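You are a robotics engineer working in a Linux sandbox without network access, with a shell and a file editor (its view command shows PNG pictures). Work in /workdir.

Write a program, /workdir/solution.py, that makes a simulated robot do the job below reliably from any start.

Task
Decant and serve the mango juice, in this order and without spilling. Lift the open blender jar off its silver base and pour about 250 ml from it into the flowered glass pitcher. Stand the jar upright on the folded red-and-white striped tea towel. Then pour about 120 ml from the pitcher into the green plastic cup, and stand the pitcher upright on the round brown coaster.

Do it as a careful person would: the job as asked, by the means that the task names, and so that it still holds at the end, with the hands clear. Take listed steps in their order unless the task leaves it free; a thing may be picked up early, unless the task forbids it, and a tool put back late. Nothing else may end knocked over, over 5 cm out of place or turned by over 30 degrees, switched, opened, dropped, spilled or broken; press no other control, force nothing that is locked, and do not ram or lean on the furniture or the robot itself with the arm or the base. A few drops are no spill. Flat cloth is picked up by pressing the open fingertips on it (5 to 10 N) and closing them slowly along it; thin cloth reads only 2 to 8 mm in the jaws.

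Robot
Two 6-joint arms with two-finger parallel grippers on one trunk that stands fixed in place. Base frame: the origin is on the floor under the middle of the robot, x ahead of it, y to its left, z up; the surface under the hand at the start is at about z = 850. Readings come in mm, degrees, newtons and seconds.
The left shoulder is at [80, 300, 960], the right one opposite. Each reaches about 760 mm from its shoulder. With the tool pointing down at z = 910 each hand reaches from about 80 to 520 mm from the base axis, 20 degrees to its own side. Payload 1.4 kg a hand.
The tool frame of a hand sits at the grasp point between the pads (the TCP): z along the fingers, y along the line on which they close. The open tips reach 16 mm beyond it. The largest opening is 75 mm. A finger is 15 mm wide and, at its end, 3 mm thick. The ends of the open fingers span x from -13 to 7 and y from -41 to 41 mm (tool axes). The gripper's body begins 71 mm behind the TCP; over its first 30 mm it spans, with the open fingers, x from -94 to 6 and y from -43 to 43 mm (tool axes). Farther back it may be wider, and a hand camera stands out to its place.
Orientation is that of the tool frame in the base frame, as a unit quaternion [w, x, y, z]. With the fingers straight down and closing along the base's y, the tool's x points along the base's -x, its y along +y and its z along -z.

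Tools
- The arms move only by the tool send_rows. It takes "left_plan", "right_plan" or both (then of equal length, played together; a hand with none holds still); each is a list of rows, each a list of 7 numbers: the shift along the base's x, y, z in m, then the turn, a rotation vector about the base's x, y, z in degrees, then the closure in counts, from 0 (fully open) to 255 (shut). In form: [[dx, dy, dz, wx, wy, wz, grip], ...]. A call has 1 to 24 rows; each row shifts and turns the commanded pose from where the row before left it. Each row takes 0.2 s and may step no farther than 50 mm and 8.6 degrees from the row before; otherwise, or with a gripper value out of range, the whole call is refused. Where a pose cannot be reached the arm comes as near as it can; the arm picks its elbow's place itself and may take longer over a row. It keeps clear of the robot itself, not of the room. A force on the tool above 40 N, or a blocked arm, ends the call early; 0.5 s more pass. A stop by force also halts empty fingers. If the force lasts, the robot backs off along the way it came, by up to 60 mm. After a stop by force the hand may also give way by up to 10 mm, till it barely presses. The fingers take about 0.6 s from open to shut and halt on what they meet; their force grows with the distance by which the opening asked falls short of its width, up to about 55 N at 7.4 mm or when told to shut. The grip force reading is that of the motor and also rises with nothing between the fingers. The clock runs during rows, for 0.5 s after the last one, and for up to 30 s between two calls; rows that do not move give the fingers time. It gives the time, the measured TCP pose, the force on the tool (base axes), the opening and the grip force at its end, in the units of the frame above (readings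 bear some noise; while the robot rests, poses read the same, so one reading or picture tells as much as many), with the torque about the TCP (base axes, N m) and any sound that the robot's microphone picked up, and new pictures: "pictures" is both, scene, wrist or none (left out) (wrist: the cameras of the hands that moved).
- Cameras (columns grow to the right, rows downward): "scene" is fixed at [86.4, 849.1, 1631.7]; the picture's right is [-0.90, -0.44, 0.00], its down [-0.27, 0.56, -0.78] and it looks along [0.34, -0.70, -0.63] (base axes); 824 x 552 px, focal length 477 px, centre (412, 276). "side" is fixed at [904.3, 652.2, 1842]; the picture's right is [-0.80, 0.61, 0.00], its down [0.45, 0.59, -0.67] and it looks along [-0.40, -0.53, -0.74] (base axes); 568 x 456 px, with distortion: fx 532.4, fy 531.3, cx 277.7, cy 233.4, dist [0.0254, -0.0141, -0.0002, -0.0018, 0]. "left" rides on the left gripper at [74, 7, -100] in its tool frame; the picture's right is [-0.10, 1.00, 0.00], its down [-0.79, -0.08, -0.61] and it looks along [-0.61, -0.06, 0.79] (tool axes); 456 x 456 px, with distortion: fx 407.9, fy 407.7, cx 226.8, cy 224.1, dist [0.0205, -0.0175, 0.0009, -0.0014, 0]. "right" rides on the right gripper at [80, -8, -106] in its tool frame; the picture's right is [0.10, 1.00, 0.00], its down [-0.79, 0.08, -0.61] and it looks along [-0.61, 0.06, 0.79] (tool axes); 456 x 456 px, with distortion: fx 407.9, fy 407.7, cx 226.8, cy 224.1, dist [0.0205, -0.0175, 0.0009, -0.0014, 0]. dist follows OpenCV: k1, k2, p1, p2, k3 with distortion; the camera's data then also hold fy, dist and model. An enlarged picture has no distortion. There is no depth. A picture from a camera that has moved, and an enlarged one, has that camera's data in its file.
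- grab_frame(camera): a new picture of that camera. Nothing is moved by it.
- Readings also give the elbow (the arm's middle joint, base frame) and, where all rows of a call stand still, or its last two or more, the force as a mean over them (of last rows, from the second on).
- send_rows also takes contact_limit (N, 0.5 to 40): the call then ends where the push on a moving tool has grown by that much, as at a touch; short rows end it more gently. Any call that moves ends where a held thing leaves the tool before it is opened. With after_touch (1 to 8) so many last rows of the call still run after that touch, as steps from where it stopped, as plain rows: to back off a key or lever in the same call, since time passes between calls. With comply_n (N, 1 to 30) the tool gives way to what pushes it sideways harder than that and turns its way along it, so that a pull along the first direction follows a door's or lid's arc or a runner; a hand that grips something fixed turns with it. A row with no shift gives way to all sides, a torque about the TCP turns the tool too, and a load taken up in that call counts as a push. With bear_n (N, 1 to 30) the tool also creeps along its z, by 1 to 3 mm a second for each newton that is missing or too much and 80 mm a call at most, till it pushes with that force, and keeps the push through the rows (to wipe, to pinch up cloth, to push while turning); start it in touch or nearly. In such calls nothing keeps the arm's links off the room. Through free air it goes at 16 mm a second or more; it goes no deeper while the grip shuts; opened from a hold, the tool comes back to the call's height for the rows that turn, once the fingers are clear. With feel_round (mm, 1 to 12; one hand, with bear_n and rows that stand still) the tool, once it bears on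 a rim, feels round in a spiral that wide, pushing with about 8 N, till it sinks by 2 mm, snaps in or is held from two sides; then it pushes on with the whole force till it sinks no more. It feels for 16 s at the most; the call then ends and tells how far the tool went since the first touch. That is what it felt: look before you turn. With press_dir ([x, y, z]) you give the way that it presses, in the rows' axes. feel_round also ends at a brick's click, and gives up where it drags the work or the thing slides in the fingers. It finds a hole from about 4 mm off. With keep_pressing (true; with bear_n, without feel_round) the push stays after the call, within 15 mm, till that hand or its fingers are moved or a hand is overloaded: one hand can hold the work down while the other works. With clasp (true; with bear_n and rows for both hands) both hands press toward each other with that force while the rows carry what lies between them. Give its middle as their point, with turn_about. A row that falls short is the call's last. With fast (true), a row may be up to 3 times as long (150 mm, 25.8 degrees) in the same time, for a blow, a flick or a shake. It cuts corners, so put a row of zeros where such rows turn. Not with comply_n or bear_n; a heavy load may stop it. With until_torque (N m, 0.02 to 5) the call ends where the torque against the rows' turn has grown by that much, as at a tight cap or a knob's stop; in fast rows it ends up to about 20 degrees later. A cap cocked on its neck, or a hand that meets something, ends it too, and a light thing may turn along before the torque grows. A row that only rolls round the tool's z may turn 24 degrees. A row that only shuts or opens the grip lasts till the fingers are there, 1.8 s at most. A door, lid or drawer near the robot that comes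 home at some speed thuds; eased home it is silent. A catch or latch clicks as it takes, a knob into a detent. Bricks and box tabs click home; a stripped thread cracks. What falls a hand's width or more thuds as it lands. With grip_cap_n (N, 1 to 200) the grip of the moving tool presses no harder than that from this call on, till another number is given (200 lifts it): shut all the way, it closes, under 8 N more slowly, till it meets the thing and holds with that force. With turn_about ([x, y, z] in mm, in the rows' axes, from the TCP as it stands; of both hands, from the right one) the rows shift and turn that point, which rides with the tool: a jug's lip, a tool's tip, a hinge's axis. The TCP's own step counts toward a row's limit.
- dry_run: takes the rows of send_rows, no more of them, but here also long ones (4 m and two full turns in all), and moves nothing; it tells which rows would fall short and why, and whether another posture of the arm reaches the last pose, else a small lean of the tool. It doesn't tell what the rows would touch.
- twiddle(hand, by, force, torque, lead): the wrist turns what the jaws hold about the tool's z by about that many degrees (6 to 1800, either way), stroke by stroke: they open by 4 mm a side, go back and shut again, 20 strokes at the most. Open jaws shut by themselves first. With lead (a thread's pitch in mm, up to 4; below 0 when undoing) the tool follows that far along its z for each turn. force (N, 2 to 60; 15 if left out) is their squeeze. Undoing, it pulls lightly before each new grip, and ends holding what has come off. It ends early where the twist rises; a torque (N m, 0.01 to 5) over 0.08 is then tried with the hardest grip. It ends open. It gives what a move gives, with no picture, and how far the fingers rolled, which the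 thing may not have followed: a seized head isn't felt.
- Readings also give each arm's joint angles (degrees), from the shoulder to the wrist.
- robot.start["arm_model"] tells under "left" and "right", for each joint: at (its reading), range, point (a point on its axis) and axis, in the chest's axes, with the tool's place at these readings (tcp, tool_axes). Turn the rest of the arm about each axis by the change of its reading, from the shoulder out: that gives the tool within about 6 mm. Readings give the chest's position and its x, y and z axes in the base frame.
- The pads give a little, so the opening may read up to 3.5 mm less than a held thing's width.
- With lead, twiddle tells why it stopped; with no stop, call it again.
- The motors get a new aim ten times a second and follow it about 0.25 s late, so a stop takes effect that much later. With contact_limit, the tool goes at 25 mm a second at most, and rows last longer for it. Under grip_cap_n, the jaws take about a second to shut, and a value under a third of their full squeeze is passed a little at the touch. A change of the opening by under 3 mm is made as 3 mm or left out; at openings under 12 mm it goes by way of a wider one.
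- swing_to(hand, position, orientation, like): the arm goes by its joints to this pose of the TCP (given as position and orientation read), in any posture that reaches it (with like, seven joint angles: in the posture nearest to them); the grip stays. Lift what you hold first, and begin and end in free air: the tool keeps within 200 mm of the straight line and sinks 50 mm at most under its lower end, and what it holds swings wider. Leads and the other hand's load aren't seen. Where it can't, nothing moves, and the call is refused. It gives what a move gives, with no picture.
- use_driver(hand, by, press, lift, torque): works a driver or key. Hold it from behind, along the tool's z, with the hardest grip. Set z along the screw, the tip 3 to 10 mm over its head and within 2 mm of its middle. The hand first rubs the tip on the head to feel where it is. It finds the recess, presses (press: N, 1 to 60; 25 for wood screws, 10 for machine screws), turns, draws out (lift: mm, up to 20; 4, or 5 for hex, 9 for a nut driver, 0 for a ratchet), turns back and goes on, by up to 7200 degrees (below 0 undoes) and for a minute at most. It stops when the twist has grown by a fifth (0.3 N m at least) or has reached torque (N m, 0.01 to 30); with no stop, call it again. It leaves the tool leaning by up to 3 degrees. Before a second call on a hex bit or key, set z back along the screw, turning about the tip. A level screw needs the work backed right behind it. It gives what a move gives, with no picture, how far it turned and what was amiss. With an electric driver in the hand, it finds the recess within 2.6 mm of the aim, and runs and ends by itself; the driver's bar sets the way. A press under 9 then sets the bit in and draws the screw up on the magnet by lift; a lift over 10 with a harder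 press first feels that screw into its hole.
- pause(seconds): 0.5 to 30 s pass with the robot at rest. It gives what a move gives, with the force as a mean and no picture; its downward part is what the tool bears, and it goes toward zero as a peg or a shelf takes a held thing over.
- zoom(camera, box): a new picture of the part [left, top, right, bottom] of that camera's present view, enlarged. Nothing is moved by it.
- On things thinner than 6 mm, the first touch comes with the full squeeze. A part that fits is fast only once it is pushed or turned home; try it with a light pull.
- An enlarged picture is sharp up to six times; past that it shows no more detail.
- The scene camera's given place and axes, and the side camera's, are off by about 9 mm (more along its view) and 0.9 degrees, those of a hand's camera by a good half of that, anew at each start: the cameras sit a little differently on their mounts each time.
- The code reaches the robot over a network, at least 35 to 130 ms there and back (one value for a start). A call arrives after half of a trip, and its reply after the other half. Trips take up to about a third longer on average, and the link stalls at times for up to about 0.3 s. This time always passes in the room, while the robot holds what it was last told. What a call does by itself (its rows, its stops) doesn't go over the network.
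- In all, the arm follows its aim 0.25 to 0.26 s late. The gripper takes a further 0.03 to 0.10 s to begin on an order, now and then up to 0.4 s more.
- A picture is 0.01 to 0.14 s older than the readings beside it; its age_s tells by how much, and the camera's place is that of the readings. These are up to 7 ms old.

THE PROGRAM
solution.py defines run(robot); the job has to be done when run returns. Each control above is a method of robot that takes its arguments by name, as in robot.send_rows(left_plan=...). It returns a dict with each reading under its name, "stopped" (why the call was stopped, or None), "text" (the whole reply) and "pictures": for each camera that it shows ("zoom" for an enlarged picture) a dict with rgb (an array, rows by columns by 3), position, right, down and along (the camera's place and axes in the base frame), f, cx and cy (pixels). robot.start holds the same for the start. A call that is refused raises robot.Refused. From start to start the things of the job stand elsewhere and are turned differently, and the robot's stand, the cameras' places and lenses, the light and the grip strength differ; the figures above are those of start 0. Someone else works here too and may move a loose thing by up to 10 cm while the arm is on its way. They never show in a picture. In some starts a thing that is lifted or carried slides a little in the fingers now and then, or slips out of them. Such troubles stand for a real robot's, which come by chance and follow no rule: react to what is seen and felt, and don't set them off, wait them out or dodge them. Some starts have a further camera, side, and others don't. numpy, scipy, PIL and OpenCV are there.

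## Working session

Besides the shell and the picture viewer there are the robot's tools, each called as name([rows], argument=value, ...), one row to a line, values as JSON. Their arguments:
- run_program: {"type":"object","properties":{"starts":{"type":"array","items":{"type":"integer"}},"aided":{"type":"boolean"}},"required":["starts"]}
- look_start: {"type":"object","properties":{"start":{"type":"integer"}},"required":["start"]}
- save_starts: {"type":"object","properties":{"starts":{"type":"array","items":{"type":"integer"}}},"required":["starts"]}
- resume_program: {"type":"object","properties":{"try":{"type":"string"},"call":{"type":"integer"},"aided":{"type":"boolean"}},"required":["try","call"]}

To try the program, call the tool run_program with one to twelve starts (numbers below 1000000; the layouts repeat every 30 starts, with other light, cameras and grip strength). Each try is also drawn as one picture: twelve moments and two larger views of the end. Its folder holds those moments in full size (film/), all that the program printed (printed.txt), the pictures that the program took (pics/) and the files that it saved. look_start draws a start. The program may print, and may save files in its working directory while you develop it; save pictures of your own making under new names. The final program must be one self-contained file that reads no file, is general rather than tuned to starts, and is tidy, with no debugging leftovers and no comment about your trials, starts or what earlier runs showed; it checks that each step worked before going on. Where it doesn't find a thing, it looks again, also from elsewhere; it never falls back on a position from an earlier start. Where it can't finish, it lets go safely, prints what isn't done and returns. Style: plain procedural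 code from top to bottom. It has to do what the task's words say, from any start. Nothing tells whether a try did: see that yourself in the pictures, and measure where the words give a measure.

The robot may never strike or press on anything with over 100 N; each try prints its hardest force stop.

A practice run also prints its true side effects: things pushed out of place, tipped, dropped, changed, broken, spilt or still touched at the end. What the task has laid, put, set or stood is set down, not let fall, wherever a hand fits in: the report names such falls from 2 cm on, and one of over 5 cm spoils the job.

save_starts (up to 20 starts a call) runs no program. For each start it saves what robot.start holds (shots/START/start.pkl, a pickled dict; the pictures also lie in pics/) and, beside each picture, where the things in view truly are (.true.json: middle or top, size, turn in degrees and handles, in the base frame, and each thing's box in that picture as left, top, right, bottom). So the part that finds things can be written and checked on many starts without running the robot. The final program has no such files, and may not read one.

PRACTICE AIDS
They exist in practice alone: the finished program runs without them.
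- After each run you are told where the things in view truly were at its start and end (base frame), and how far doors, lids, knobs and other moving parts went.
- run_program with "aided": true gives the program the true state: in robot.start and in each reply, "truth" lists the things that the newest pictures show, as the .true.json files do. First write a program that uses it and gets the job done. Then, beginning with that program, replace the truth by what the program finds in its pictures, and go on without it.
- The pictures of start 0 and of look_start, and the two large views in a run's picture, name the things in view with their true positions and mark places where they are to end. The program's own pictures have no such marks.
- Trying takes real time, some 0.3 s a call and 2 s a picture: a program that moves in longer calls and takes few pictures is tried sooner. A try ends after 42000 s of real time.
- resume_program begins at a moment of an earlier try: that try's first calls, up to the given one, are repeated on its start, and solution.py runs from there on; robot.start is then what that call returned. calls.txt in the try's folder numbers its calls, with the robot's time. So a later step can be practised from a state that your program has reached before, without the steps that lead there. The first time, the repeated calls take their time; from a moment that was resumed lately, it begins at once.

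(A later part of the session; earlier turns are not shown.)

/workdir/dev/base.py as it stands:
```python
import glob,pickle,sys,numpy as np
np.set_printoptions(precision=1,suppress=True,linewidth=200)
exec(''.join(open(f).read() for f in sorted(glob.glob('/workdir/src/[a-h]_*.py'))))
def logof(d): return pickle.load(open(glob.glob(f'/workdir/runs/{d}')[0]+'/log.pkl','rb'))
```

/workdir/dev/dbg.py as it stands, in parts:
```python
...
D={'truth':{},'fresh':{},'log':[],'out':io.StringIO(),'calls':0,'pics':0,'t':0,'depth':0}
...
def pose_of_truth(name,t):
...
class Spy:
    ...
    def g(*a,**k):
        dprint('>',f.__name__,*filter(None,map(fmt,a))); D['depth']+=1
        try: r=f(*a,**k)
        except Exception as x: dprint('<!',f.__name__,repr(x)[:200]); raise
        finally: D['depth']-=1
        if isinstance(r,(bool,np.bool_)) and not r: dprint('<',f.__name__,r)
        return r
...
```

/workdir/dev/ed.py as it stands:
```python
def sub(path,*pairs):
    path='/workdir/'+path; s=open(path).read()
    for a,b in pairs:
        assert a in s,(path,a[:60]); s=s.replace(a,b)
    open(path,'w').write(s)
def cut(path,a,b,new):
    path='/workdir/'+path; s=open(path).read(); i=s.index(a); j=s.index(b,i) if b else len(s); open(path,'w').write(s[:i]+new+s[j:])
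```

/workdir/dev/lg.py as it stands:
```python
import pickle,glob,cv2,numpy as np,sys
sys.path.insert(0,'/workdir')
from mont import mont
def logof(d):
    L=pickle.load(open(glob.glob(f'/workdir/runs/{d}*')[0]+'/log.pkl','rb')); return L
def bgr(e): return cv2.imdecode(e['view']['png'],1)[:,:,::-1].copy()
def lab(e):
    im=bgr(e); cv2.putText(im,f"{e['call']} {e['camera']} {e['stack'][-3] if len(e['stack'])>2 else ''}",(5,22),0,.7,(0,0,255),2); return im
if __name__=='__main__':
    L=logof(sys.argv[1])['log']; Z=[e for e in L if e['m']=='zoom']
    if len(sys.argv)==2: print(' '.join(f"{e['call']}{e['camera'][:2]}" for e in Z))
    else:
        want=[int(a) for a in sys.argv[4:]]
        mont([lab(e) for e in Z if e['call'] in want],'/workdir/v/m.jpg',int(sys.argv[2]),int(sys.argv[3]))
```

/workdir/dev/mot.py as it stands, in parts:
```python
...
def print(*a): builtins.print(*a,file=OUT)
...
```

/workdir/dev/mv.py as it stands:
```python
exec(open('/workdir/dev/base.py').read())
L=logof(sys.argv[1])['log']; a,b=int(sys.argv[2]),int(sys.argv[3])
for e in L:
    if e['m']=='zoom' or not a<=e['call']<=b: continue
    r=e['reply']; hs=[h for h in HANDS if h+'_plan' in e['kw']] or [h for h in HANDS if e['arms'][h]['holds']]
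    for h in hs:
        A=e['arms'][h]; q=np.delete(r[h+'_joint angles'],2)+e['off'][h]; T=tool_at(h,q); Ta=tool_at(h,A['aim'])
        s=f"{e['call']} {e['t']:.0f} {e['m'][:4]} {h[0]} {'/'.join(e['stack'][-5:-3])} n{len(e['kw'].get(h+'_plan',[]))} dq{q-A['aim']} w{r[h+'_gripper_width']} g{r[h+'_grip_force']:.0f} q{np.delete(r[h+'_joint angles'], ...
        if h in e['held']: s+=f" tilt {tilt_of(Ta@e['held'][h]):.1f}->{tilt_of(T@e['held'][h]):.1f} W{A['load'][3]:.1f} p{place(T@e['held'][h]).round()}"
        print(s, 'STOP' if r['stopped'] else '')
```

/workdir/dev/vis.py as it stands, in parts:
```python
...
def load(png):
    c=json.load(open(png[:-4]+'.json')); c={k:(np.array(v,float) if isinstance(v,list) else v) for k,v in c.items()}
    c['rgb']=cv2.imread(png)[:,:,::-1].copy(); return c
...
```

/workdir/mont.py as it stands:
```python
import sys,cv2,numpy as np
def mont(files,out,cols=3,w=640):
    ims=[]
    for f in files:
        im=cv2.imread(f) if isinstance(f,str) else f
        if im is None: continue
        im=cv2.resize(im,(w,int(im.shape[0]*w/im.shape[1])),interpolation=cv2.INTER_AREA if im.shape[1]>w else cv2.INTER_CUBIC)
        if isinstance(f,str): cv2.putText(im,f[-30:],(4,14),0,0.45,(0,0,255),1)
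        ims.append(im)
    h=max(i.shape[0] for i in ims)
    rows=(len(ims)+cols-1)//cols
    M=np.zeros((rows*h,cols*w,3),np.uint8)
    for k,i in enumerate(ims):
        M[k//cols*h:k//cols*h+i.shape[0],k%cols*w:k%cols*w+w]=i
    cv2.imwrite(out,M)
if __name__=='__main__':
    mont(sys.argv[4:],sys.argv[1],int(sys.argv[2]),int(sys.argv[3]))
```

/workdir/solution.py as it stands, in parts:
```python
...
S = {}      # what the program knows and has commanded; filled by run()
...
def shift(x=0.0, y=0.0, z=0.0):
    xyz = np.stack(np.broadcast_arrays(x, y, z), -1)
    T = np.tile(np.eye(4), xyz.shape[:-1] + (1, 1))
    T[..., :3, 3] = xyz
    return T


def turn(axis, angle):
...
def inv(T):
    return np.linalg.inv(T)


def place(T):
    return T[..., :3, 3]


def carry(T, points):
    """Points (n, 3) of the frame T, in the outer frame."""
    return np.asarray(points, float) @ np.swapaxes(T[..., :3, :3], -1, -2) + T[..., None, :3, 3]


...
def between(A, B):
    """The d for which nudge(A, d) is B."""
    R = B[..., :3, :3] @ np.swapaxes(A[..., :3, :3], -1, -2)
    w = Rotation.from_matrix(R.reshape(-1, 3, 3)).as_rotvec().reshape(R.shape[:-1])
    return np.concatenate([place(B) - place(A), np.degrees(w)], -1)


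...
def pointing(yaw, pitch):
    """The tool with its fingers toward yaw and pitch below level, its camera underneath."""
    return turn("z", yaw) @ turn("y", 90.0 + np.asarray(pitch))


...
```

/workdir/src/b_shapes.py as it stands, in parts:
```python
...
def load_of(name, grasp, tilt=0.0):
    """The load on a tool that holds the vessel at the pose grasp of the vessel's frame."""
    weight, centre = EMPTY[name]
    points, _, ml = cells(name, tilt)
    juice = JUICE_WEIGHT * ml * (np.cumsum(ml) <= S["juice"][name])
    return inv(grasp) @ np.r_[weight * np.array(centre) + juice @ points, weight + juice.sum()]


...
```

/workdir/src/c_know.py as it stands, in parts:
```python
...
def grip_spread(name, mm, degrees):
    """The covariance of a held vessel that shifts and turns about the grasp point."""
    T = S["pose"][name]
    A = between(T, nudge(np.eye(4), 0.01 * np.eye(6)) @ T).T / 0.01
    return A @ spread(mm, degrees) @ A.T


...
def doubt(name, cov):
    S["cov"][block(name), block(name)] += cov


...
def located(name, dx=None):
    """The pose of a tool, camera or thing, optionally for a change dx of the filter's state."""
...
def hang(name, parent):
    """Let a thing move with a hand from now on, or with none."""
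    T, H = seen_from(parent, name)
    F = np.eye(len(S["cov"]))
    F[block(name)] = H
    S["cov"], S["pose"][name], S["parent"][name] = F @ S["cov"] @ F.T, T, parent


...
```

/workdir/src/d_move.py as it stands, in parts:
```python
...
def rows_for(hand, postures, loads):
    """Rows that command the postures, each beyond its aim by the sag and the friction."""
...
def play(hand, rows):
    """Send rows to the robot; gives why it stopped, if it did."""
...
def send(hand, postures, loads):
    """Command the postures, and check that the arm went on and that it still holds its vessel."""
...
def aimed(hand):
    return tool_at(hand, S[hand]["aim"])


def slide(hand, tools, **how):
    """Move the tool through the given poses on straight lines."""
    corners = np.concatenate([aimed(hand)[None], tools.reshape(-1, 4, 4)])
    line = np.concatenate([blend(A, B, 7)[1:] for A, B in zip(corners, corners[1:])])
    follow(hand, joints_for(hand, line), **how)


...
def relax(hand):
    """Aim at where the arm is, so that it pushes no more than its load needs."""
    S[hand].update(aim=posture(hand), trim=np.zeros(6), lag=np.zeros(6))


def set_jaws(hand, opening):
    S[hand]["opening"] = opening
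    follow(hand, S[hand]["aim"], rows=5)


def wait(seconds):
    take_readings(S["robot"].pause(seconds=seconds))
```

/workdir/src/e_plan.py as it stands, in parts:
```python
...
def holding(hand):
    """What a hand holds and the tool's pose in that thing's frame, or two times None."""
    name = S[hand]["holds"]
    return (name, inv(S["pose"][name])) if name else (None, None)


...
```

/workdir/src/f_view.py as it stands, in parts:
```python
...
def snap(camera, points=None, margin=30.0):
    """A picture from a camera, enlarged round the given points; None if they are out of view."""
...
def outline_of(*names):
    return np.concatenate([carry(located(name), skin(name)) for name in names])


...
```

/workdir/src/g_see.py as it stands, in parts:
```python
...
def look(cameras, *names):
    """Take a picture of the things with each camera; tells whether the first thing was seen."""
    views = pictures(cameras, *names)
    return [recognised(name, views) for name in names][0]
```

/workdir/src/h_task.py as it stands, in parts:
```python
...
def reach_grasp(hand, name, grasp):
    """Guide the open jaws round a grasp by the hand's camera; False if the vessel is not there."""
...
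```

```bash
cd /workdir && python3 dev/lg.py 013_start10 | tr ' ' '\n' | awk '{n=$0+0; if(n>=246&&n<=270) printf "%s ",$0}'; echo;  python3 dev/lg.py 013_start3 | tr ' ' '\n' | awk '{n=$0+0; if(n>=238&&n<=277) printf "%s ",$0}'; echo; python3 dev/mv.py 013_start10 250 268 | cut -c1-200;  python3 dev/mv.py 013_start3 241 256 | cut -c1-200; python3 - <<'E'
import sys; sys.path.insert(0,'/workdir/dev'); sys.argv=['x']
from lg import *
ims=[]
for d,w in (('013_start10',[250,251,254,260,261,262,266,268]),('013_start3',[240,241,245,251,252,253,255])):
    ims+=[lab(e) for e in logof(d)['log'] if e['m']=='zoom' and e['call'] in w]
mont(ims,'/workdir/v/m.jpg',5,400)
E
```

```text
248le 251le 254le 260le 261sc 262si 263sc 264si 266le 267sc 268si 
239le 245le 251le 252sc 253si 255le 259le 260ri 261sc 262si 267le 268ri 269sc 270si 274le 275ri 276sc 277si 
250 326 send l reach_grasp/settle n2 dq[ 0.   0.1 -0.5  0.7 -0.1  0.1] w42.0 g0 q[ 14.  29. 105. -37.  28.  -6.] trim[ 0.2  0.4  0.7 -0.9  0.   0.2] 
252 327 send l reach_grasp/slide n2 dq[ 0.1  0.2 -0.4  0.6  0.   0.1] w42.0 g0 q[ 14.  29. 105. -37.  28.  -6.] trim[ 0.2  0.4  0.7 -0.9  0.   0.2] 
253 328 send l grip_and_lift/set_jaws n5 dq[ 0.3  0.3 -0.4  0.3 -0.5 -1.9] w17.8 g52 q[ 14.  29. 105. -37.  27.  -8.] trim[ 0.2  0.4  0.7 -0.9  0.   0.2] 
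255 330 send l grip_and_lift/slide n4 dq[-0.1  0.1 -0.4  0.9 -0.2 -1.6] w17.6 g52 q[ 14.  29. 105. -36.  27.  -9.] trim[0. 0. 0. 0. 0. 0.] tilt 1.4->0.4 W3.8 p[434.  26. 852.] 
256 331 send l grip_and_lift/slide n4 dq[-0.   0.1 -0.4  1.   0.1 -1.4] w17.6 g53 q[ 14.  29. 104. -35.  27.  -9.] trim[0. 0. 0. 0. 0. 0.] tilt 1.4->0.6 W6.5 p[433.  25. 854.] 
257 333 send l grip_and_lift/slide n4 dq[-0.   0.3 -0.7  1.2  0.3 -0.5] w17.6 g52 q[ 14.  29. 104. -35.  27.  -8.] trim[0. 0. 0. 0. 0. 0.] tilt 1.4->1.6 W8.7 p[432.  24. 856.] 
258 334 send l grip_and_lift/slide n4 dq[-0.   0.2 -1.   1.1  0.2 -0.1] w17.6 g52 q[ 14.  29. 104. -35.  27.  -8.] trim[0. 0. 0. 0. 0. 0.] tilt 1.4->1.6 W10.8 p[432.  23. 861.] 
259 336 send l grip_and_lift/slide n6 dq[-0.  -1.  -1.7  2.2 -0.5  1.9] w18.2 g52 q[ 14.  26. 101. -30.  26.  -6.] trim[0. 0. 0. 0. 0. 0.] tilt 1.4->2.9 W10.8 p[426.  22. 895.] 
265 341 send l grip_and_lift/slide n14 dq[ 0.1  1.1 -1.1  4.6  0.5  3.1] w13.6 g52 q[15. 22. 80.  0. 28. -4.] trim[0. 0. 0. 0. 0. 0.] tilt 1.4->8.8 W10.8 p[ 411.   23. 1005.] 
241 328 send l reach_grasp/settle n2 dq[-0.1  0.2 -0.1  0.3 -0.2  0.1] w41.6 g0 q[ 29.  17. 125. -44. 130.   5.] trim[-0.1  0.1  0.5  0.3  0.   0.1] 
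242 330 send l reach_grasp/settle n2 dq[-0.1  0.2 -0.1  0.3 -0.2 -0. ] w41.6 g0 q[ 29.  17. 125. -44. 130.   5.] trim[-0.  -0.   0.6  0.   0.2  0. ] 
243 331 send l reach_grasp/settle n2 dq[ 0.   0.2 -0.  -0.2  0.3 -0. ] w41.6 g0 q[ 30.  17. 125. -45. 131.   5.] trim[ 0.  -0.2  0.7 -0.2  0.3  0. ] 
244 332 send l grip_and_lift/set_jaws n5 dq[ 0.   0.2 -0.  -0.  -0.3 -1.8] w17.8 g54 q[ 30.  17. 125. -45. 130.   3.] trim[ 0.  -0.2  0.7 -0.2  0.3  0. ] 
246 334 send l grip_and_lift/slide n4 dq[ 0.1  0.1 -0.1 -0.1 -0.1 -0.9] w17.5 g54 q[ 30.  17. 125. -44. 130.   2.] trim[0. 0. 0. 0. 0. 0.] tilt 0.5->0.5 W3.7 p[544.  54. 850.] 
247 336 send l grip_and_lift/slide n4 dq[ 0.   0.2 -0.2  0.1 -0.1 -0.7] w17.5 g54 q[ 30.  17. 125. -44. 130.   2.] trim[0. 0. 0. 0. 0. 0.] tilt 0.5->0.5 W6.4 p[544.  54. 851.] 
248 337 send l grip_and_lift/slide n4 dq[ 0.   0.2 -0.2  0.3 -0.1 -0.3] w17.5 g54 q[ 30.  17. 125. -43. 130.   3.] trim[0. 0. 0. 0. 0. 0.] tilt 0.5->0.4 W8.6 p[544.  53. 853.] 
249 338 send l grip_and_lift/slide n4 dq[-0.1 -0.1 -0.6 -0.2  0.1  0.2] w17.5 g54 q[ 29.  16. 124. -44. 130.   3.] trim[0. 0. 0. 0. 0. 0.] tilt 0.5->1.3 W10.7 p[549.  51. 863.] 
250 340 send l grip_and_lift/slide n6 dq[ 0.  -0.4 -0.3 -1.3  0.1  0.5] w17.5 g54 q[ 30.  14. 123. -40. 130.   4.] trim[0. 0. 0. 0. 0. 0.] tilt 0.5->2.5 W10.7 p[551.  48. 887.] 
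254 345 send l grip_and_lift/slide n15 dq[-0.1 -0.5 -0.3 -1.8 -0.1  0.8] w17.5 g54 q[ 29.   4. 102. -11. 130.   4.] trim[0. 0. 0. 0. 0. 0.] tilt 10.7->7.5 W10.7 p[ 527.   67. 1006.] 
256 347 send l approach/go n5 dq[ 0.1 -0.5 -0.5 -1.6  0.4  0.9] w17.5 g54 q[ 37.  11.  93.  -9. 135.   7.] trim[0. 0. 0. 0. 0. 0.] tilt 8.5->5.5 W10.7 p[ 527.   -5. 1019.] 
```

View /workdir/v/m.jpg

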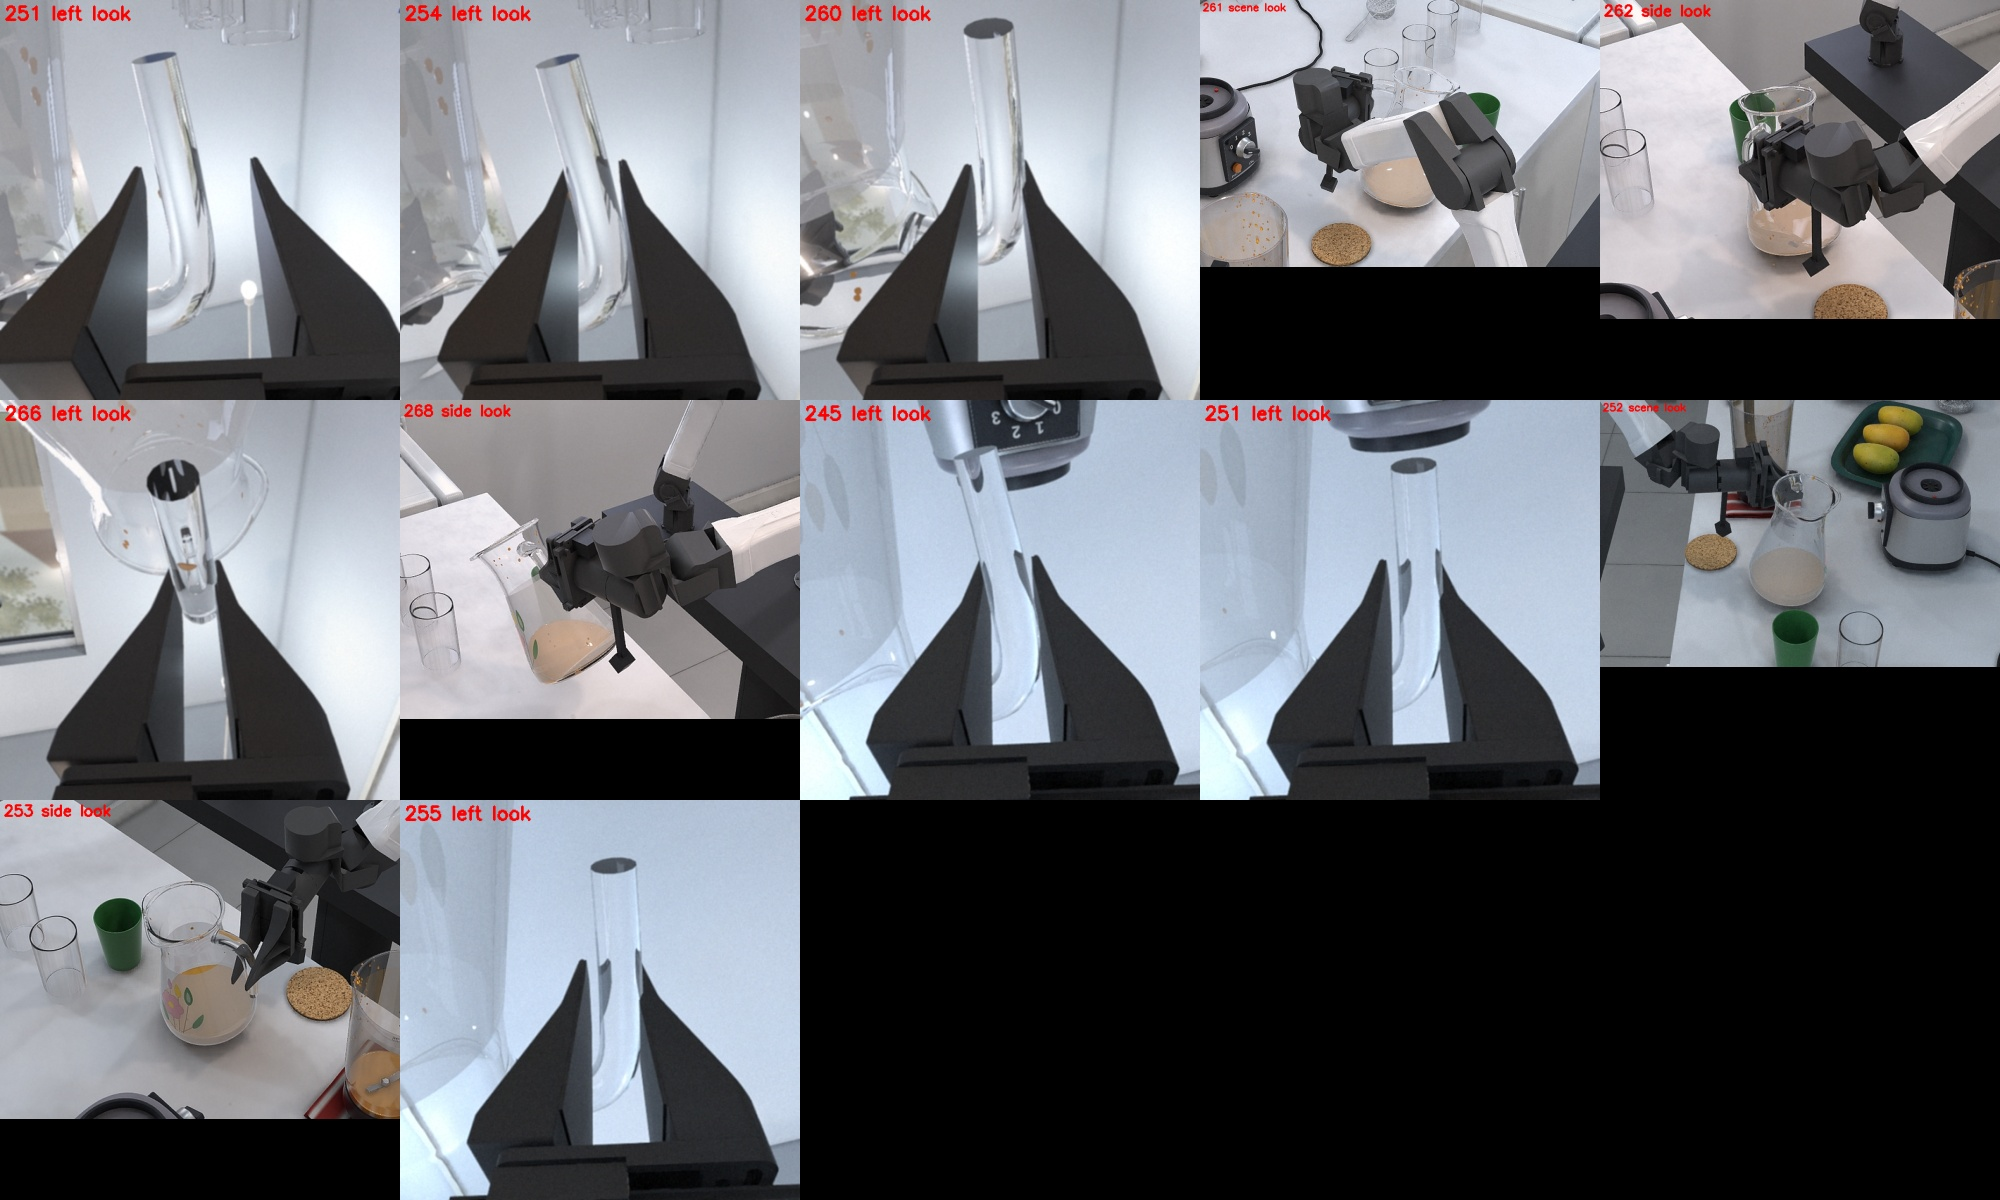

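```bash
cd /workdir && cat > dev/resume.py <<'E'
# resume.py RUN CALL EXPFILE : solution.py = src + dbg + restored state + experiment
import sys,glob,pickle,base64,zlib
run,call,exp=sys.argv[1],int(sys.argv[2]),sys.argv[3]
L=pickle.load(open(glob.glob(f'/workdir/runs/{run}')[0]+'/log.pkl','rb'))
e=[e for e in L['log'] if e['call']==call][0]; assert e['m']=='zoom',e['m']
import numpy as np
def plain(x):
    if isinstance(x,np.ndarray): return ('__nd__',x.tolist())
    if isinstance(x,np.generic): return x.item()
    if isinstance(x,dict): return {k:plain(v) for k,v in x.items()}
    if isinstance(x,(list,tuple)): return type(x)(plain(v) for v in x)
    return x
blob=base64.b64encode(zlib.compress(pickle.dumps(plain((e['S'],L['lens']))))).decode()
src=''.join(open(f).read() for f in sorted(glob.glob('/workdir/src/[a-h]_*.py')))
state=f'''
import base64,zlib,pickle
np.set_printoptions(precision=1,suppress=True,linewidth=200)
def unplain(x):
    if isinstance(x,tuple) and len(x)==2 and isinstance(x[0],str) and x[0]=='__nd__': return np.array(x[1])
    if isinstance(x,dict): return {{k:unplain(v) for k,v in x.items()}}
    if isinstance(x,(list,tuple)): return type(x)(unplain(v) for v in x)
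    return x
def run(robot):
    st,lens=unplain(pickle.loads(zlib.decompress(base64.b64decode("{blob}"))))
    S.clear(); S.update(st,lens=lens,robot=robot,random=np.random.default_rng(1)); D['calls']={call}
    experiment()
'''
open('/workdir/solution.py','w').write(src+state+open('/workdir/'+exp).read()+open('/workdir/dev/dbg.py').read())
E
python3 - <<'E'
exec(open('/workdir/dev/base.py').read())
for run,c in (('013_start10',254),('013_start0',284),('013_start3',245)):
    L=logof(run)['log']; e=[e for e in L if e['call']==c][0]; s=e['S']; h=s['parent']['pitcher']; g=s[h]['grasp']; G=inv(s['pose']['pitcher'])
    print(run,h,'pitch',np.degrees(np.arcsin(-g[2,2])).round(),'side',g[1,2].round(1),place(g),place(G),between(g,G))
L=logof('013_start10')['log']; print([(e['call'],e['m'][:2],e['stack'][-4:-2]) for e in L if 222<=e['call']<=240])
e=[e for e in L if e['call']==253][0]; print(e['reply'].get('truth'))
E
```

```text
013_start10 left pitch 5.0 side -1.0 [ 93.   -8.  136.3] [ 92.6 -10.5 136.1] [-0.4 -2.5 -0.2 -0.  -1.8 -0.9]
013_start0 right pitch -0.0 side 1.0 [ 93.   8. 137.] [ 91.8   9.2 136.6] [-1.2  1.2 -0.4  0.1 -0.   0.3]
013_start3 left pitch 5.0 side -1.0 [ 93.   -8.  136.3] [ 93.2  -8.  134.8] [ 0.2  0.  -1.5  0.1 -1.9 -0.5]
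[(222, 'zo', ['look_round', 'look']), (223, 'zo', ['look_round', 'look']), (224, 'se', ['go', 'follow']), (225, 'zo', ['inspect', 'close_look']), (226, 'zo', ['inspect', 'close_look']), (227, 'zo', ['inspect', 'close_look']), (228, 'se', ['go', 'follow']), (229, 'zo', ['approach', 'look']), (230, 'zo', ['approach', 'look']), (231, 'zo', ['approach', 'look']), (232, 'se', ['go', 'follow']), (233, 'se', ['slide', 'follow']), (234, 'se', ['settle', 'follow']), (235, 'zo', ['reach_grasp', 'look']), (236, 'zo', ['reach_grasp', 'look']), (237, 'zo', ['reach_grasp', 'look']), (238, 'se', ['slide', 'follow']), (239, 'se', ['settle', 'follow']), (240, 'se', ['settle', 'follow'])]
[{'name': 'blender jar', 'centre': [435.0, 450.0, 983.0], 'size': [176.0, 124.0, 232.0], 'yaw': 112.0, 'tilt': 0, 'foot_top_z': [867.0, 1099.0], 'handles': [[405.0, 525.0, 1017.0]]}, {'name': 'flowered glass pitcher', 'centre': [457.0, 22.0, 959.0], 'size': [169.0, 136.0, 216.0], 'yaw': 14.0, 'tilt': 1, 'foot_top_z': [849.0, 1069.0], 'handles': [[529.0, 40.0, 990.0]]}, {'name': 'folded tea towel', 'centre': [442.0, 430.0, 858.0], 'size': [158.0, 164.0, 17.0], 'yaw': 69.0, 'tilt': 0, 'foot_top_z': [849.0, 867.0]}, {'name': 'plastic cup', 'centre': [416.0, -183.0, 900.0], 'size': [74.0, 72.0, 100.0], 'yaw': -129.0, 'tilt': 0, 'foot_top_z': [850.0, 950.0]}, {'name': 'coaster', 'centre': [470.0, 181.0, 853.0], 'size': [100.0, 100.0, 6.0], 'yaw': -103.0, 'tilt': 0, 'foot_top_z': [850.0, 856.0]}, {'name': 'blender speed dial', 'centre': [695.0, 150.0, 936.0], 'handles': [[684.0, 150.0, 936.0]], 'moves': 'turns', 'axis': [1.0, 0.0, 0.0], 'pivot': [706.0, 150.0, 936.0], 'now': 0.0, 'shut_open': [0.0, 120.0]}, {'name': 'pulse button', 'centre': [703.0, 170.0, 902.0], 'handles': [[700.0, 170.0, 902.0]], 'moves': 'slides',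 'axis': [1.0, 0.0, 0.0], 'now': -0.0, 'shut_open': [0.0, 3.0]}, {'name': 'drinking glass', 'centre': [635.0, -180.0, 912.0], 'size': [68.0, 66.0, 125.0], 'yaw': -90.0, 'tilt': 0, 'foot_top_z': [850.0, 975.0]}, {'name': 'blender base', 'centre': [790.0, 150.0, 931.0], 'size': [165.0, 166.0, 163.0], 'yaw': -90.0, 'tilt': 0, 'foot_top_z': [850.0, 1013.0]}, {'name': 'drinking glass', 'centre': [625.0, -300.0, 912.0], 'size': [68.0, 66.0, 125.0], 'yaw': -70.0, 'tilt': 0, 'foot_top_z': [850.0, 975.0]}, {'name': 'mango', 'centre': [718.0, 398.0, 883.0], 'size': [106.0, 72.0, 58.0], 'yaw': -28.0, 'tilt': 0, 'foot_top_z': [854.0, 912.0]}]
```

```bash
cd /workdir && cat > dev/x_grip.py <<'E'

Z,DEPTH,PITCH,ROLL=VARIANT
def true_of(name):
    t=[t for t in D['log'][-1]['reply']['truth'] if t['name']==NAMES[name]][0]
    return pose_of_truth(name,t),t
def show(tag,hand,grasp):
    wait(0.5); T,t=true_of('pitcher'); M=inv(located(hand))@T; P=inv(grasp)
    pt=place(grasp)+grasp[:3,2]*-DEPTH
    print(tag,'w',S[hand]['width'],'tilt',t['tilt'],'rot(tool xyz)',between(P,M)[3:],'rod',(carry(M,[pt])-carry(P,[pt]))[0])
def experiment():
    hand,name='left','pitcher'
    grasp=shift(90+0.06*(Z-100)+1,0,Z)@turn('y',ROLL)@pointing(-90,PITCH)@shift(z=DEPTH)
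    assert reach_grasp(hand,name,grasp)
    show('open',hand,grasp)
    arm=S[hand]
    set_jaws(hand,0.0); relax(hand)
    arm.update(holds=name,gripped=arm['width'],grasp=grasp,taken=located(name)); hang(name,hand); doubt(name,grip_spread(name,3,2)); look([hand],name)
    show('shut',hand,grasp)
    for share in (0.35,0.6,0.8,1): slide(hand,shift(z=1.5)@aimed(hand),load=share*load_of(name,holding(hand)[1]),rows=4)
    show('borne',hand,grasp)
    slide(hand,shift(z=19)@aimed(hand),pace=0.2); show('22',hand,grasp); snap(hand)
    slide(hand,shift(z=128)@aimed(hand),pace=0.45); show('150',hand,grasp); snap(hand)
    wait(5); show('wait',hand,grasp)
    for k in range(2):
        slide(hand,shift(0,80,30)@aimed(hand),pace=0.9); slide(hand,shift(0,-80,-30)@aimed(hand),pace=0.9); show('moved',hand,grasp)
    snap(hand); snap('side',outline_of(name),100)
E
cat > dev/xv.sh <<'E'
#!/bin/bash
# xv.sh RUN CALL FILE 'variant'
cd /workdir; sed "s/VARIANT/$4/" $3 > dev/x_tmp.py; python3 dev/resume.py $1 $2 dev/x_tmp.py
E
chmod +x dev/xv.sh; dev/xv.sh 013_start10 227 dev/x_grip.py '124,18,5,3'; python3 -m py_compile solution.py
```

```text
(no output)
```

resume_program(try="013_start10", call=227, aided=true)

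```text
start 10: the program crashed; ended at 335 s after 31 calls; force stops 0; side effects: pitcher is still touched; picture: runs/023_start10/film.png
truly, at the start (base frame, mm): blender jar middle [777.0, 170.0, 1116.0], turned 123.0 degrees; flowered glass pitcher middle [454.0, 23.0, 958.0], turned 14.0 degrees; folded tea towel middle [439.0, 430.0, 858.0], turned 69.0 degrees; plastic cup middle [416.0, -183.0, 900.0], turned -129.0 degrees; coaster middle [470.0, 181.0, 853.0], turned -103.0 degrees; drinking glass middle [625.0, -300.0, 912.0], turned -70.0 degrees; drinking glass middle [635.0, -180.0, 912.0], turned -90.0 degrees; drinking glass middle [640.0, -420.0, 912.0], turned -50.0 degrees; pulse button middle [703.0, 170.0, 902.0], slid to -0.0 (shut 0.0, open 3.0); blender speed dial middle [695.0, 150.0, 936.0], turned to 0.0 degrees (shut 0.0, open 120.0); mango middle [718.0, 398.0, 883.0], turned -28.0 degrees; drinking glass middle [650.0, -550.0, 912.0], turned -30.0 degrees; mango middle [750.0, 477.0, 884.0], turned -20.0 degrees; top counter drawer middle [563.0, 640.0, 735.0], slid to 0.0 (shut 0.0, open 475.0); right counter cupboard door middle [364.0, -393.0, 485.0], turned to 0.0 degrees (shut 0.0, open 108.0); green tray middle [781.0, 464.0, 864.0], turned -115.0 degrees
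truly, at the end (base frame, mm): blender jar middle [435.0, 450.0, 983.0], turned 112.0 degrees; flowered glass pitcher middle [464.0, 23.0, 970.0], turned 13.0 degrees; folded tea towel middle [442.0, 430.0, 858.0], turned 69.0 degrees; plastic cup middle [416.0, -183.0, 900.0], turned -129.0 degrees; coaster middle [470.0, 181.0, 853.0], turned -103.0 degrees; blender speed dial middle [695.0, 150.0, 936.0], turned to 0.0 degrees (shut 0.0, open 120.0); pulse button middle [703.0, 170.0, 902.0], slid to -0.0 (shut 0.0, open 3.0); drinking glass middle [635.0, -180.0, 912.0], turned -90.0 degrees; drive coupling middle [790.0, 150.0, 993.0], turned to -0.0 degrees (shut 0.0, open 360.0); blender base middle [790.0, 150.0, 931.0], turned -90.0 degrees; drinking glass middle [625.0, -300.0, 912.0], turned -70.0 degrees; blender rotor middle [444.0, 427.0, 907.0], turned to -1.3 degrees (shut 0.0, open 360.0); mango middle [718.0, 398.0, 883.0], turned -28.0 degrees
truly, parts that move: pulse button slides from 0 (shut) to 3 (open) mm: -0 at the start, -0 to -0 on the way, -0 at the end; blender speed dial turns from 0 (shut) to 120 (open) degrees: 0 at the start, 0 to 0 on the way, 0 at the end; top counter drawer slides from 0 (shut) to 475 (open) mm: 0 at the start, 0 to 0 on the way, 0 at the end; right counter cupboard door turns from 0 (shut) to 108 (open) degrees: 0 at the start, 0 to 0 on the way, 0 at the end; drive coupling turns from 0 (shut) to 360 (open) degrees: -0 at the start, -0 to -0 on the way, -0 at the end; safety pin slides from 0 (shut) to 5 (open) mm: -0 at the start, -0 to -0 on the way, -0 at the end; blender rotor turns from 0 (shut) to 360 (open) degrees: -1.3 at the start, -1.3 to -1.3 on the way, -1.3 at the end
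open w 42.0 tilt 0 rot(tool xyz) [0.  0.1 0. ] rod [0.1 7.1 6.9]
shut w 15.2 tilt 1 rot(tool xyz) [ 0.2 -0.2 -1.6] rod [-0.1 10.3  6.8]
borne w 15.2 tilt 1 rot(tool xyz) [0.6 0.5 0.9] rod [ 3.4 12.   8.3]
Traceback (most recent call last):
  File "solution.py", line 2040, in <lambda>
    old=globals()[f.__name__[2:]]; globals()[f.__name__[2:]]=lambda *a,**k: f(old,*a,**k)
                                                                            ~^^^^^^^^^^^^
  File "solution.py", line 2068, in w_run
    try: f(Spy(robot))
         ~^^^^^^^^^^^^
  File "solution.py", line 1957, in run
    experiment()
    ~~~~~~~~~~^^
  File "solution.py", line 1978, in experiment
    slide(hand,shift(z=19)@aimed(hand),pace=0.2); show('22',hand,grasp); snap(hand)
    ~~~~~^^^^^^^^^^^^^^^^^^^^^^^^^^^^^^^^^^^^^^^
  File "solution.py", line 533, in slide
    follow(hand, joints_for(hand, line), **how)
    ~~~~~~^^^^^^^^^^^^^^^^^^^^^^^^^^^^^^^^^^^^^
  File "solution.py", line 522, in follow
    send(hand, postures, first + share[:, None] * (last - first))
    ~~~~^^^^^^^^^^^^^^^^^^^^^^^^^^^^^^^^^^^^^^^^^^^^^^^^^^^^^^^^^
  File "solution.py", line 500, in send
    raise Slipped(f"the {arm['holds']} slipped out of the {hand} hand")
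<run_path>.Slipped: the pitcher slipped out of the left hand
```

```bash
cd /workdir; ls runs | tail -3; python3 dev/mv.py 023_start10 248 262 | cut -c1-210; python3 - <<'E'
exec(open('/workdir/dev/base.py').read())
L=logof('023_start10')['log']
for e in L[-9:]:
    r=e['reply']
    if 'truth' in r and e['m']!='zoom': print(e['call'],e['t'],r['left_gripper_width'],r['left_grip_force'],[ (t['centre'],t['tilt'],t['yaw'],t['foot_top_z'],t['handles']) for t in r['truth'] if 'pitcher' in t['name']])
E
tail -5 runs/023_start10/calls.txt | cut -c1-200
```

```text
021_start27
022_start27
023_start10
248 322 send l reach_grasp/slide n2 dq[ 0.  -0.2  0.5 -0.4  0.3 -0. ] w42.0 g0 q[ 15.  32. 105. -40.  28.  -2.] trim[-0.   0.2  1.  -1.5 -0.   0.4] 
250 325 send l experiment/set_jaws n5 dq[ 0.1  0.2  0.4 -1.3 -0.5 -0.5] w15.2 g52 q[ 15.  32. 105. -41.  28.  -3.] trim[-0.   0.2  1.  -1.5 -0.   0.4] 
252 326 paus l w_run/run n0 dq[ 0.  0.  0.  0. -0.  0.] w15.2 g52 q[ 15.  32. 105. -41.  28.  -3.] trim[0. 0. 0. 0. 0. 0.] tilt 1.0->1.0 W0.0 p[431.  26. 852.] 
253 328 send l experiment/slide n4 dq[-0.   0.1 -0.4  0.7 -0.7 -0.9] w15.2 g52 q[ 15.  32. 105. -40.  27.  -4.] trim[0. 0. 0. 0. 0. 0.] tilt 1.0->0.6 W3.8 p[431.  28. 853.] 
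254 329 send l experiment/slide n4 dq[ 0.1  0.1 -0.7  1.4 -0.7 -0.6] w15.4 g52 q[ 15.  32. 104. -39.  27.  -4.] trim[0. 0. 0. 0. 0. 0.] tilt 1.0->1.2 W6.5 p[429.  27. 855.] 
255 331 send l experiment/slide n4 dq[ 0.1  0.1 -0.9  1.8 -0.7  0.3] w15.2 g52 q[ 15.  32. 104. -38.  27.  -3.] trim[0. 0. 0. 0. 0. 0.] tilt 1.0->2.3 W8.7 p[426.  26. 858.] 
256 332 send l experiment/slide n4 dq[ 0.1  0.  -0.9  1.3 -0.4  0.3] w15.2 g53 q[ 15.  31. 104. -38.  27.  -3.] trim[0. 0. 0. 0. 0. 0.] tilt 1.0->1.7 W10.8 p[429.  26. 861.] 
257 333 paus l w_run/run n0 dq[-0.   0.  -0.9  1.3 -0.4  0.3] w15.2 g52 q[ 15.  31. 104. -38.  27.  -3.] trim[0. 0. 0. 0. 0. 0.] tilt 1.0->1.7 W10.8 p[429.  26. 861.] 
258 335 send l experiment/slide n6 dq[-0.  -0.4 -1.1  1.5 -0.5  2.7] w26.6 g2 q[ 15.  29. 102. -34.  27.  -0.] trim[0. 0. 0. 0. 0. 0.] tilt 1.0->3.7 W10.8 p[423.  24. 888.] 
250 325.2 15.2 52.0 [([456.0, 23.0, 959.0], 1, 13.0, [849.0, 1068.0], [[528.0, 40.0, 990.0]])]
252 326.5 15.2 52.4 [([456.0, 23.0, 959.0], 1, 13.0, [849.0, 1068.0], [[528.0, 40.0, 990.0]])]
253 327.9 15.2 52.4 [([455.0, 23.0, 958.0], 1, 13.0, [849.0, 1067.0], [[527.0, 39.0, 990.0]])]
254 329.2 15.4 52.2 [([456.0, 23.0, 958.0], 1, 13.0, [849.0, 1068.0], [[528.0, 39.0, 990.0]])]
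255 330.6 15.2 51.6 [([456.0, 23.0, 958.0], 0, 12.0, [850.0, 1067.0], [[528.0, 38.0, 991.0]])]
256 332.0 15.2 52.7 [([458.0, 23.0, 961.0], 1, 12.0, [851.0, 1070.0], [[529.0, 38.0, 994.0]])]
257 333.1 15.2 51.7 [([458.0, 23.0, 961.0], 1, 12.0, [851.0, 1070.0], [[529.0, 38.0, 994.0]])]
258 334.8 26.6 2.2 [([464.0, 24.0, 969.0], 10, 13.0, [845.0, 1094.0], [[530.0, 37.0, 1013.0]])]
254 329.2 s send_rows
255 330.6 s send_rows
256 332.0 s send_rows
257 333.1 s pause
258 334.8 s send_rows
```

View /workdir/runs/023_start10/film.png

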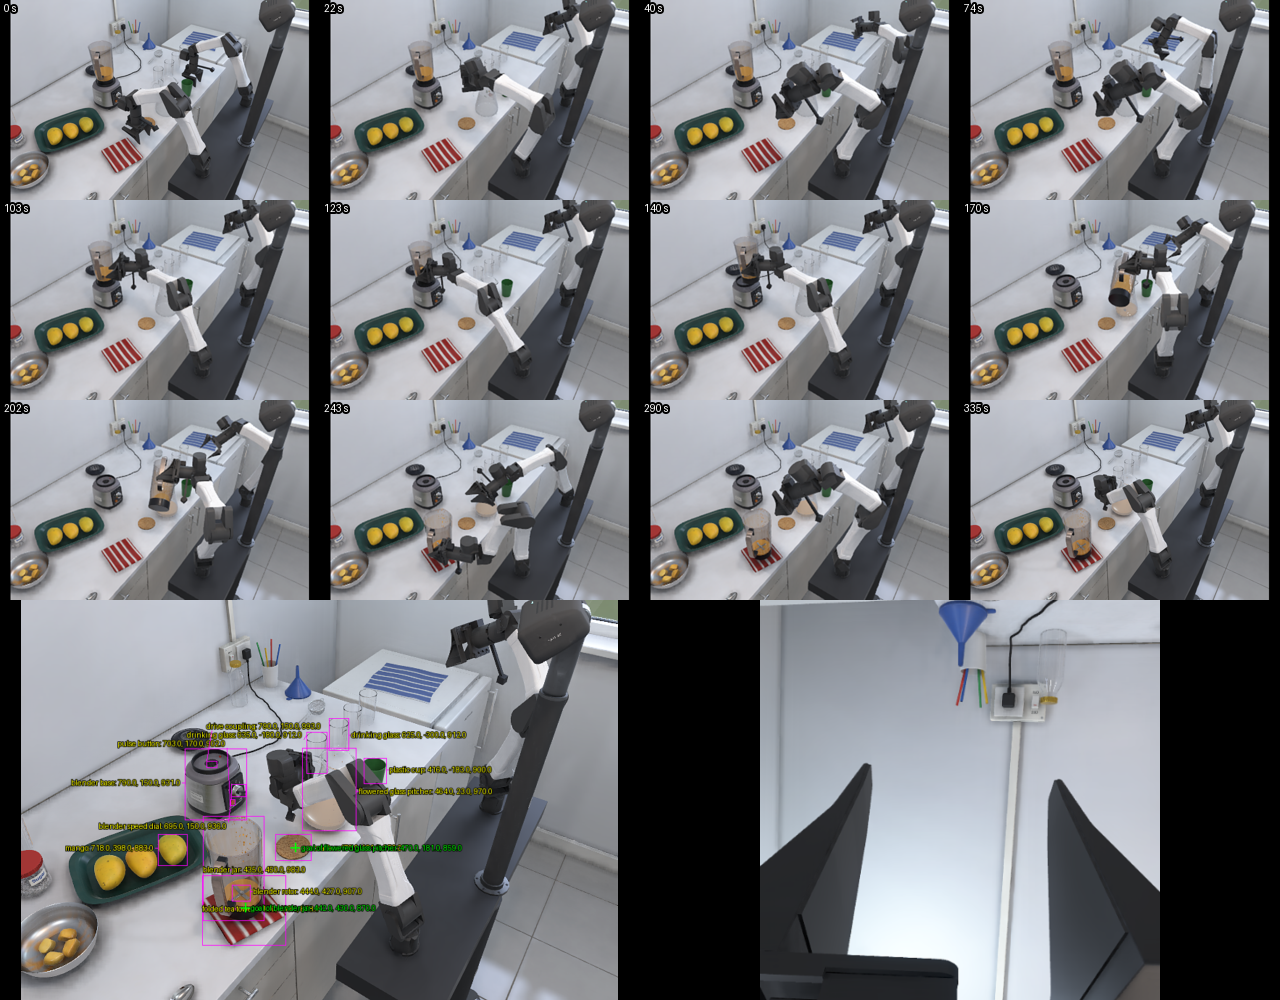

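```bash
cd /workdir && python3 - <<'E'
import sys; sys.path.insert(0,'/workdir/dev')
from ed import *
sub('dev/x_grip.py',("'w',S[hand]['width'],","'t',D['t'],'w',S[hand]['width'],'g',S[hand]['squeeze'],'foot',t['foot_top_z'][0],"),
("def experiment():","def send(hand,postures,loads):\n    st=play(hand,rows_for(hand,postures,loads))\n    if st: print('STOP',st)\ndef experiment():"),
("show('22',hand,grasp); snap(hand)","print(S[hand]['width'],S[hand]['squeeze']); [show('22',hand,grasp) for _ in range(4)]; snap(hand)"))
E
dev/xv.sh 013_start10 227 dev/x_grip.py '124,18,5,3'
```

```text
(no output)
```

resume_program(try="013_start10", call=227, aided=true)

```text
start 10: the program ran to its end; ended at 358 s after 48 calls; force stops 0; side effects: pitcher is still touched; picture: runs/024_start10/film.png
truly, at the start (base frame, mm): blender jar middle [777.0, 170.0, 1116.0], turned 123.0 degrees; flowered glass pitcher middle [454.0, 23.0, 958.0], turned 14.0 degrees; folded tea towel middle [439.0, 430.0, 858.0], turned 69.0 degrees; plastic cup middle [416.0, -183.0, 900.0], turned -129.0 degrees; coaster middle [470.0, 181.0, 853.0], turned -103.0 degrees; drinking glass middle [625.0, -300.0, 912.0], turned -70.0 degrees; drinking glass middle [635.0, -180.0, 912.0], turned -90.0 degrees; drinking glass middle [640.0, -420.0, 912.0], turned -50.0 degrees; pulse button middle [703.0, 170.0, 902.0], slid to -0.0 (shut 0.0, open 3.0); blender speed dial middle [695.0, 150.0, 936.0], turned to 0.0 degrees (shut 0.0, open 120.0); mango middle [718.0, 398.0, 883.0], turned -28.0 degrees; drinking glass middle [650.0, -550.0, 912.0], turned -30.0 degrees; mango middle [750.0, 477.0, 884.0], turned -20.0 degrees; top counter drawer middle [563.0, 640.0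, 735.0], slid to 0.0 (shut 0.0, open 475.0); right counter cupboard door middle [364.0, -393.0, 485.0], turned to 0.0 degrees (shut 0.0, open 108.0); green tray middle [781.0, 464.0, 864.0], turned -115.0 degrees
truly, at the end (base frame, mm): blender jar middle [435.0, 450.0, 983.0], turned 112.0 degrees; flowered glass pitcher middle [457.0, 23.0, 1114.0], turned 12.0 degrees; folded tea towel middle [442.0, 430.0, 858.0], turned 69.0 degrees; plastic cup middle [416.0, -183.0, 900.0], turned -129.0 degrees; coaster middle [470.0, 181.0, 853.0], turned -103.0 degrees; blender speed dial middle [695.0, 150.0, 936.0], turned to 0.0 degrees (shut 0.0, open 120.0); drive coupling middle [790.0, 150.0, 993.0], turned to -0.0 degrees (shut 0.0, open 360.0); pulse button middle [703.0, 170.0, 902.0], slid to -0.0 (shut 0.0, open 3.0); drinking glass middle [635.0, -180.0, 912.0], turned -90.0 degrees; blender base middle [790.0, 150.0, 931.0], turned -90.0 degrees; drinking glass middle [625.0, -300.0, 912.0], turned -70.0 degrees
truly, parts that move: pulse button slides from 0 (shut) to 3 (open) mm: -0 at the start, -0 to -0 on the way, -0 at the end; blender speed dial turns from 0 (shut) to 120 (open) degrees: 0 at the start, 0 to 0 on the way, 0 at the end; top counter drawer slides from 0 (shut) to 475 (open) mm: 0 at the start, 0 to 0 on the way, 0 at the end; right counter cupboard door turns from 0 (shut) to 108 (open) degrees: 0 at the start, 0 to 0 on the way, 0 at the end; blender rotor turns from 0 (shut) to 360 (open) degrees: -1.3 at the start, -1.3 to -1.3 on the way, -1.3 at the end; drive coupling turns from 0 (shut) to 360 (open) degrees: -0 at the start, -0 to -0 on the way, -0 at the end; safety pin slides from 0 (shut) to 5 (open) mm: -0 at the start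, -0 to -0 on the way, -0 at the end
open t 322.1 w 42.0 g 0.0 foot 850.0 tilt 0 rot(tool xyz) [-0.2  0.1  0.4] rod [-0.4  7.   6.9]
shut t 325.2 w 15.2 g 52.1 foot 849.0 tilt 1 rot(tool xyz) [ 0.2  1.  -1. ] rod [-0.7 10.3  7.8]
borne t 331.8 w 15.2 g 51.8 foot 852.0 tilt 0 rot(tool xyz) [1.  0.  0.5] rod [ 3.9 12.   8.9]
15.2 52.3
22 t 334.6 w 15.2 g 52.4 foot 871.0 tilt 1 rot(tool xyz) [0.9 0.9 0.8] rod [ 3.  11.8  9. ]
22 t 335.7 w 15.2 g 52.2 foot 871.0 tilt 1 rot(tool xyz) [0.9 0.9 0.8] rod [ 3.  11.8  9. ]
22 t 336.7 w 15.2 g 52.0 foot 871.0 tilt 1 rot(tool xyz) [0.9 0.9 0.8] rod [ 3.  11.8  9. ]
22 t 337.8 w 15.2 g 51.9 foot 871.0 tilt 1 rot(tool xyz) [0.9 0.9 0.7] rod [ 3.7 11.6  8.9]
150 t 342.3 w 15.2 g 51.6 foot 999.0 tilt 1 rot(tool xyz) [0.7 1.  0.5] rod [ 3.1 11.8  8.8]
wait t 349.0 w 15.2 g 52.0 foot 1000.0 tilt 1 rot(tool xyz) [0.9 0.4 0.9] rod [ 2.9 11.5  8.8]
moved t 353.6 w 15.2 g 52.0 foot 1004.0 tilt 1 rot(tool xyz) [0.7 0.5 0.9] rod [ 2.9 11.4  7.7]
moved t 358.2 w 15.2 g 52.1 foot 1005.0 tilt 1 rot(tool xyz) [0.8 0.7 0.7] rod [ 2.4 11.   8.3]
```

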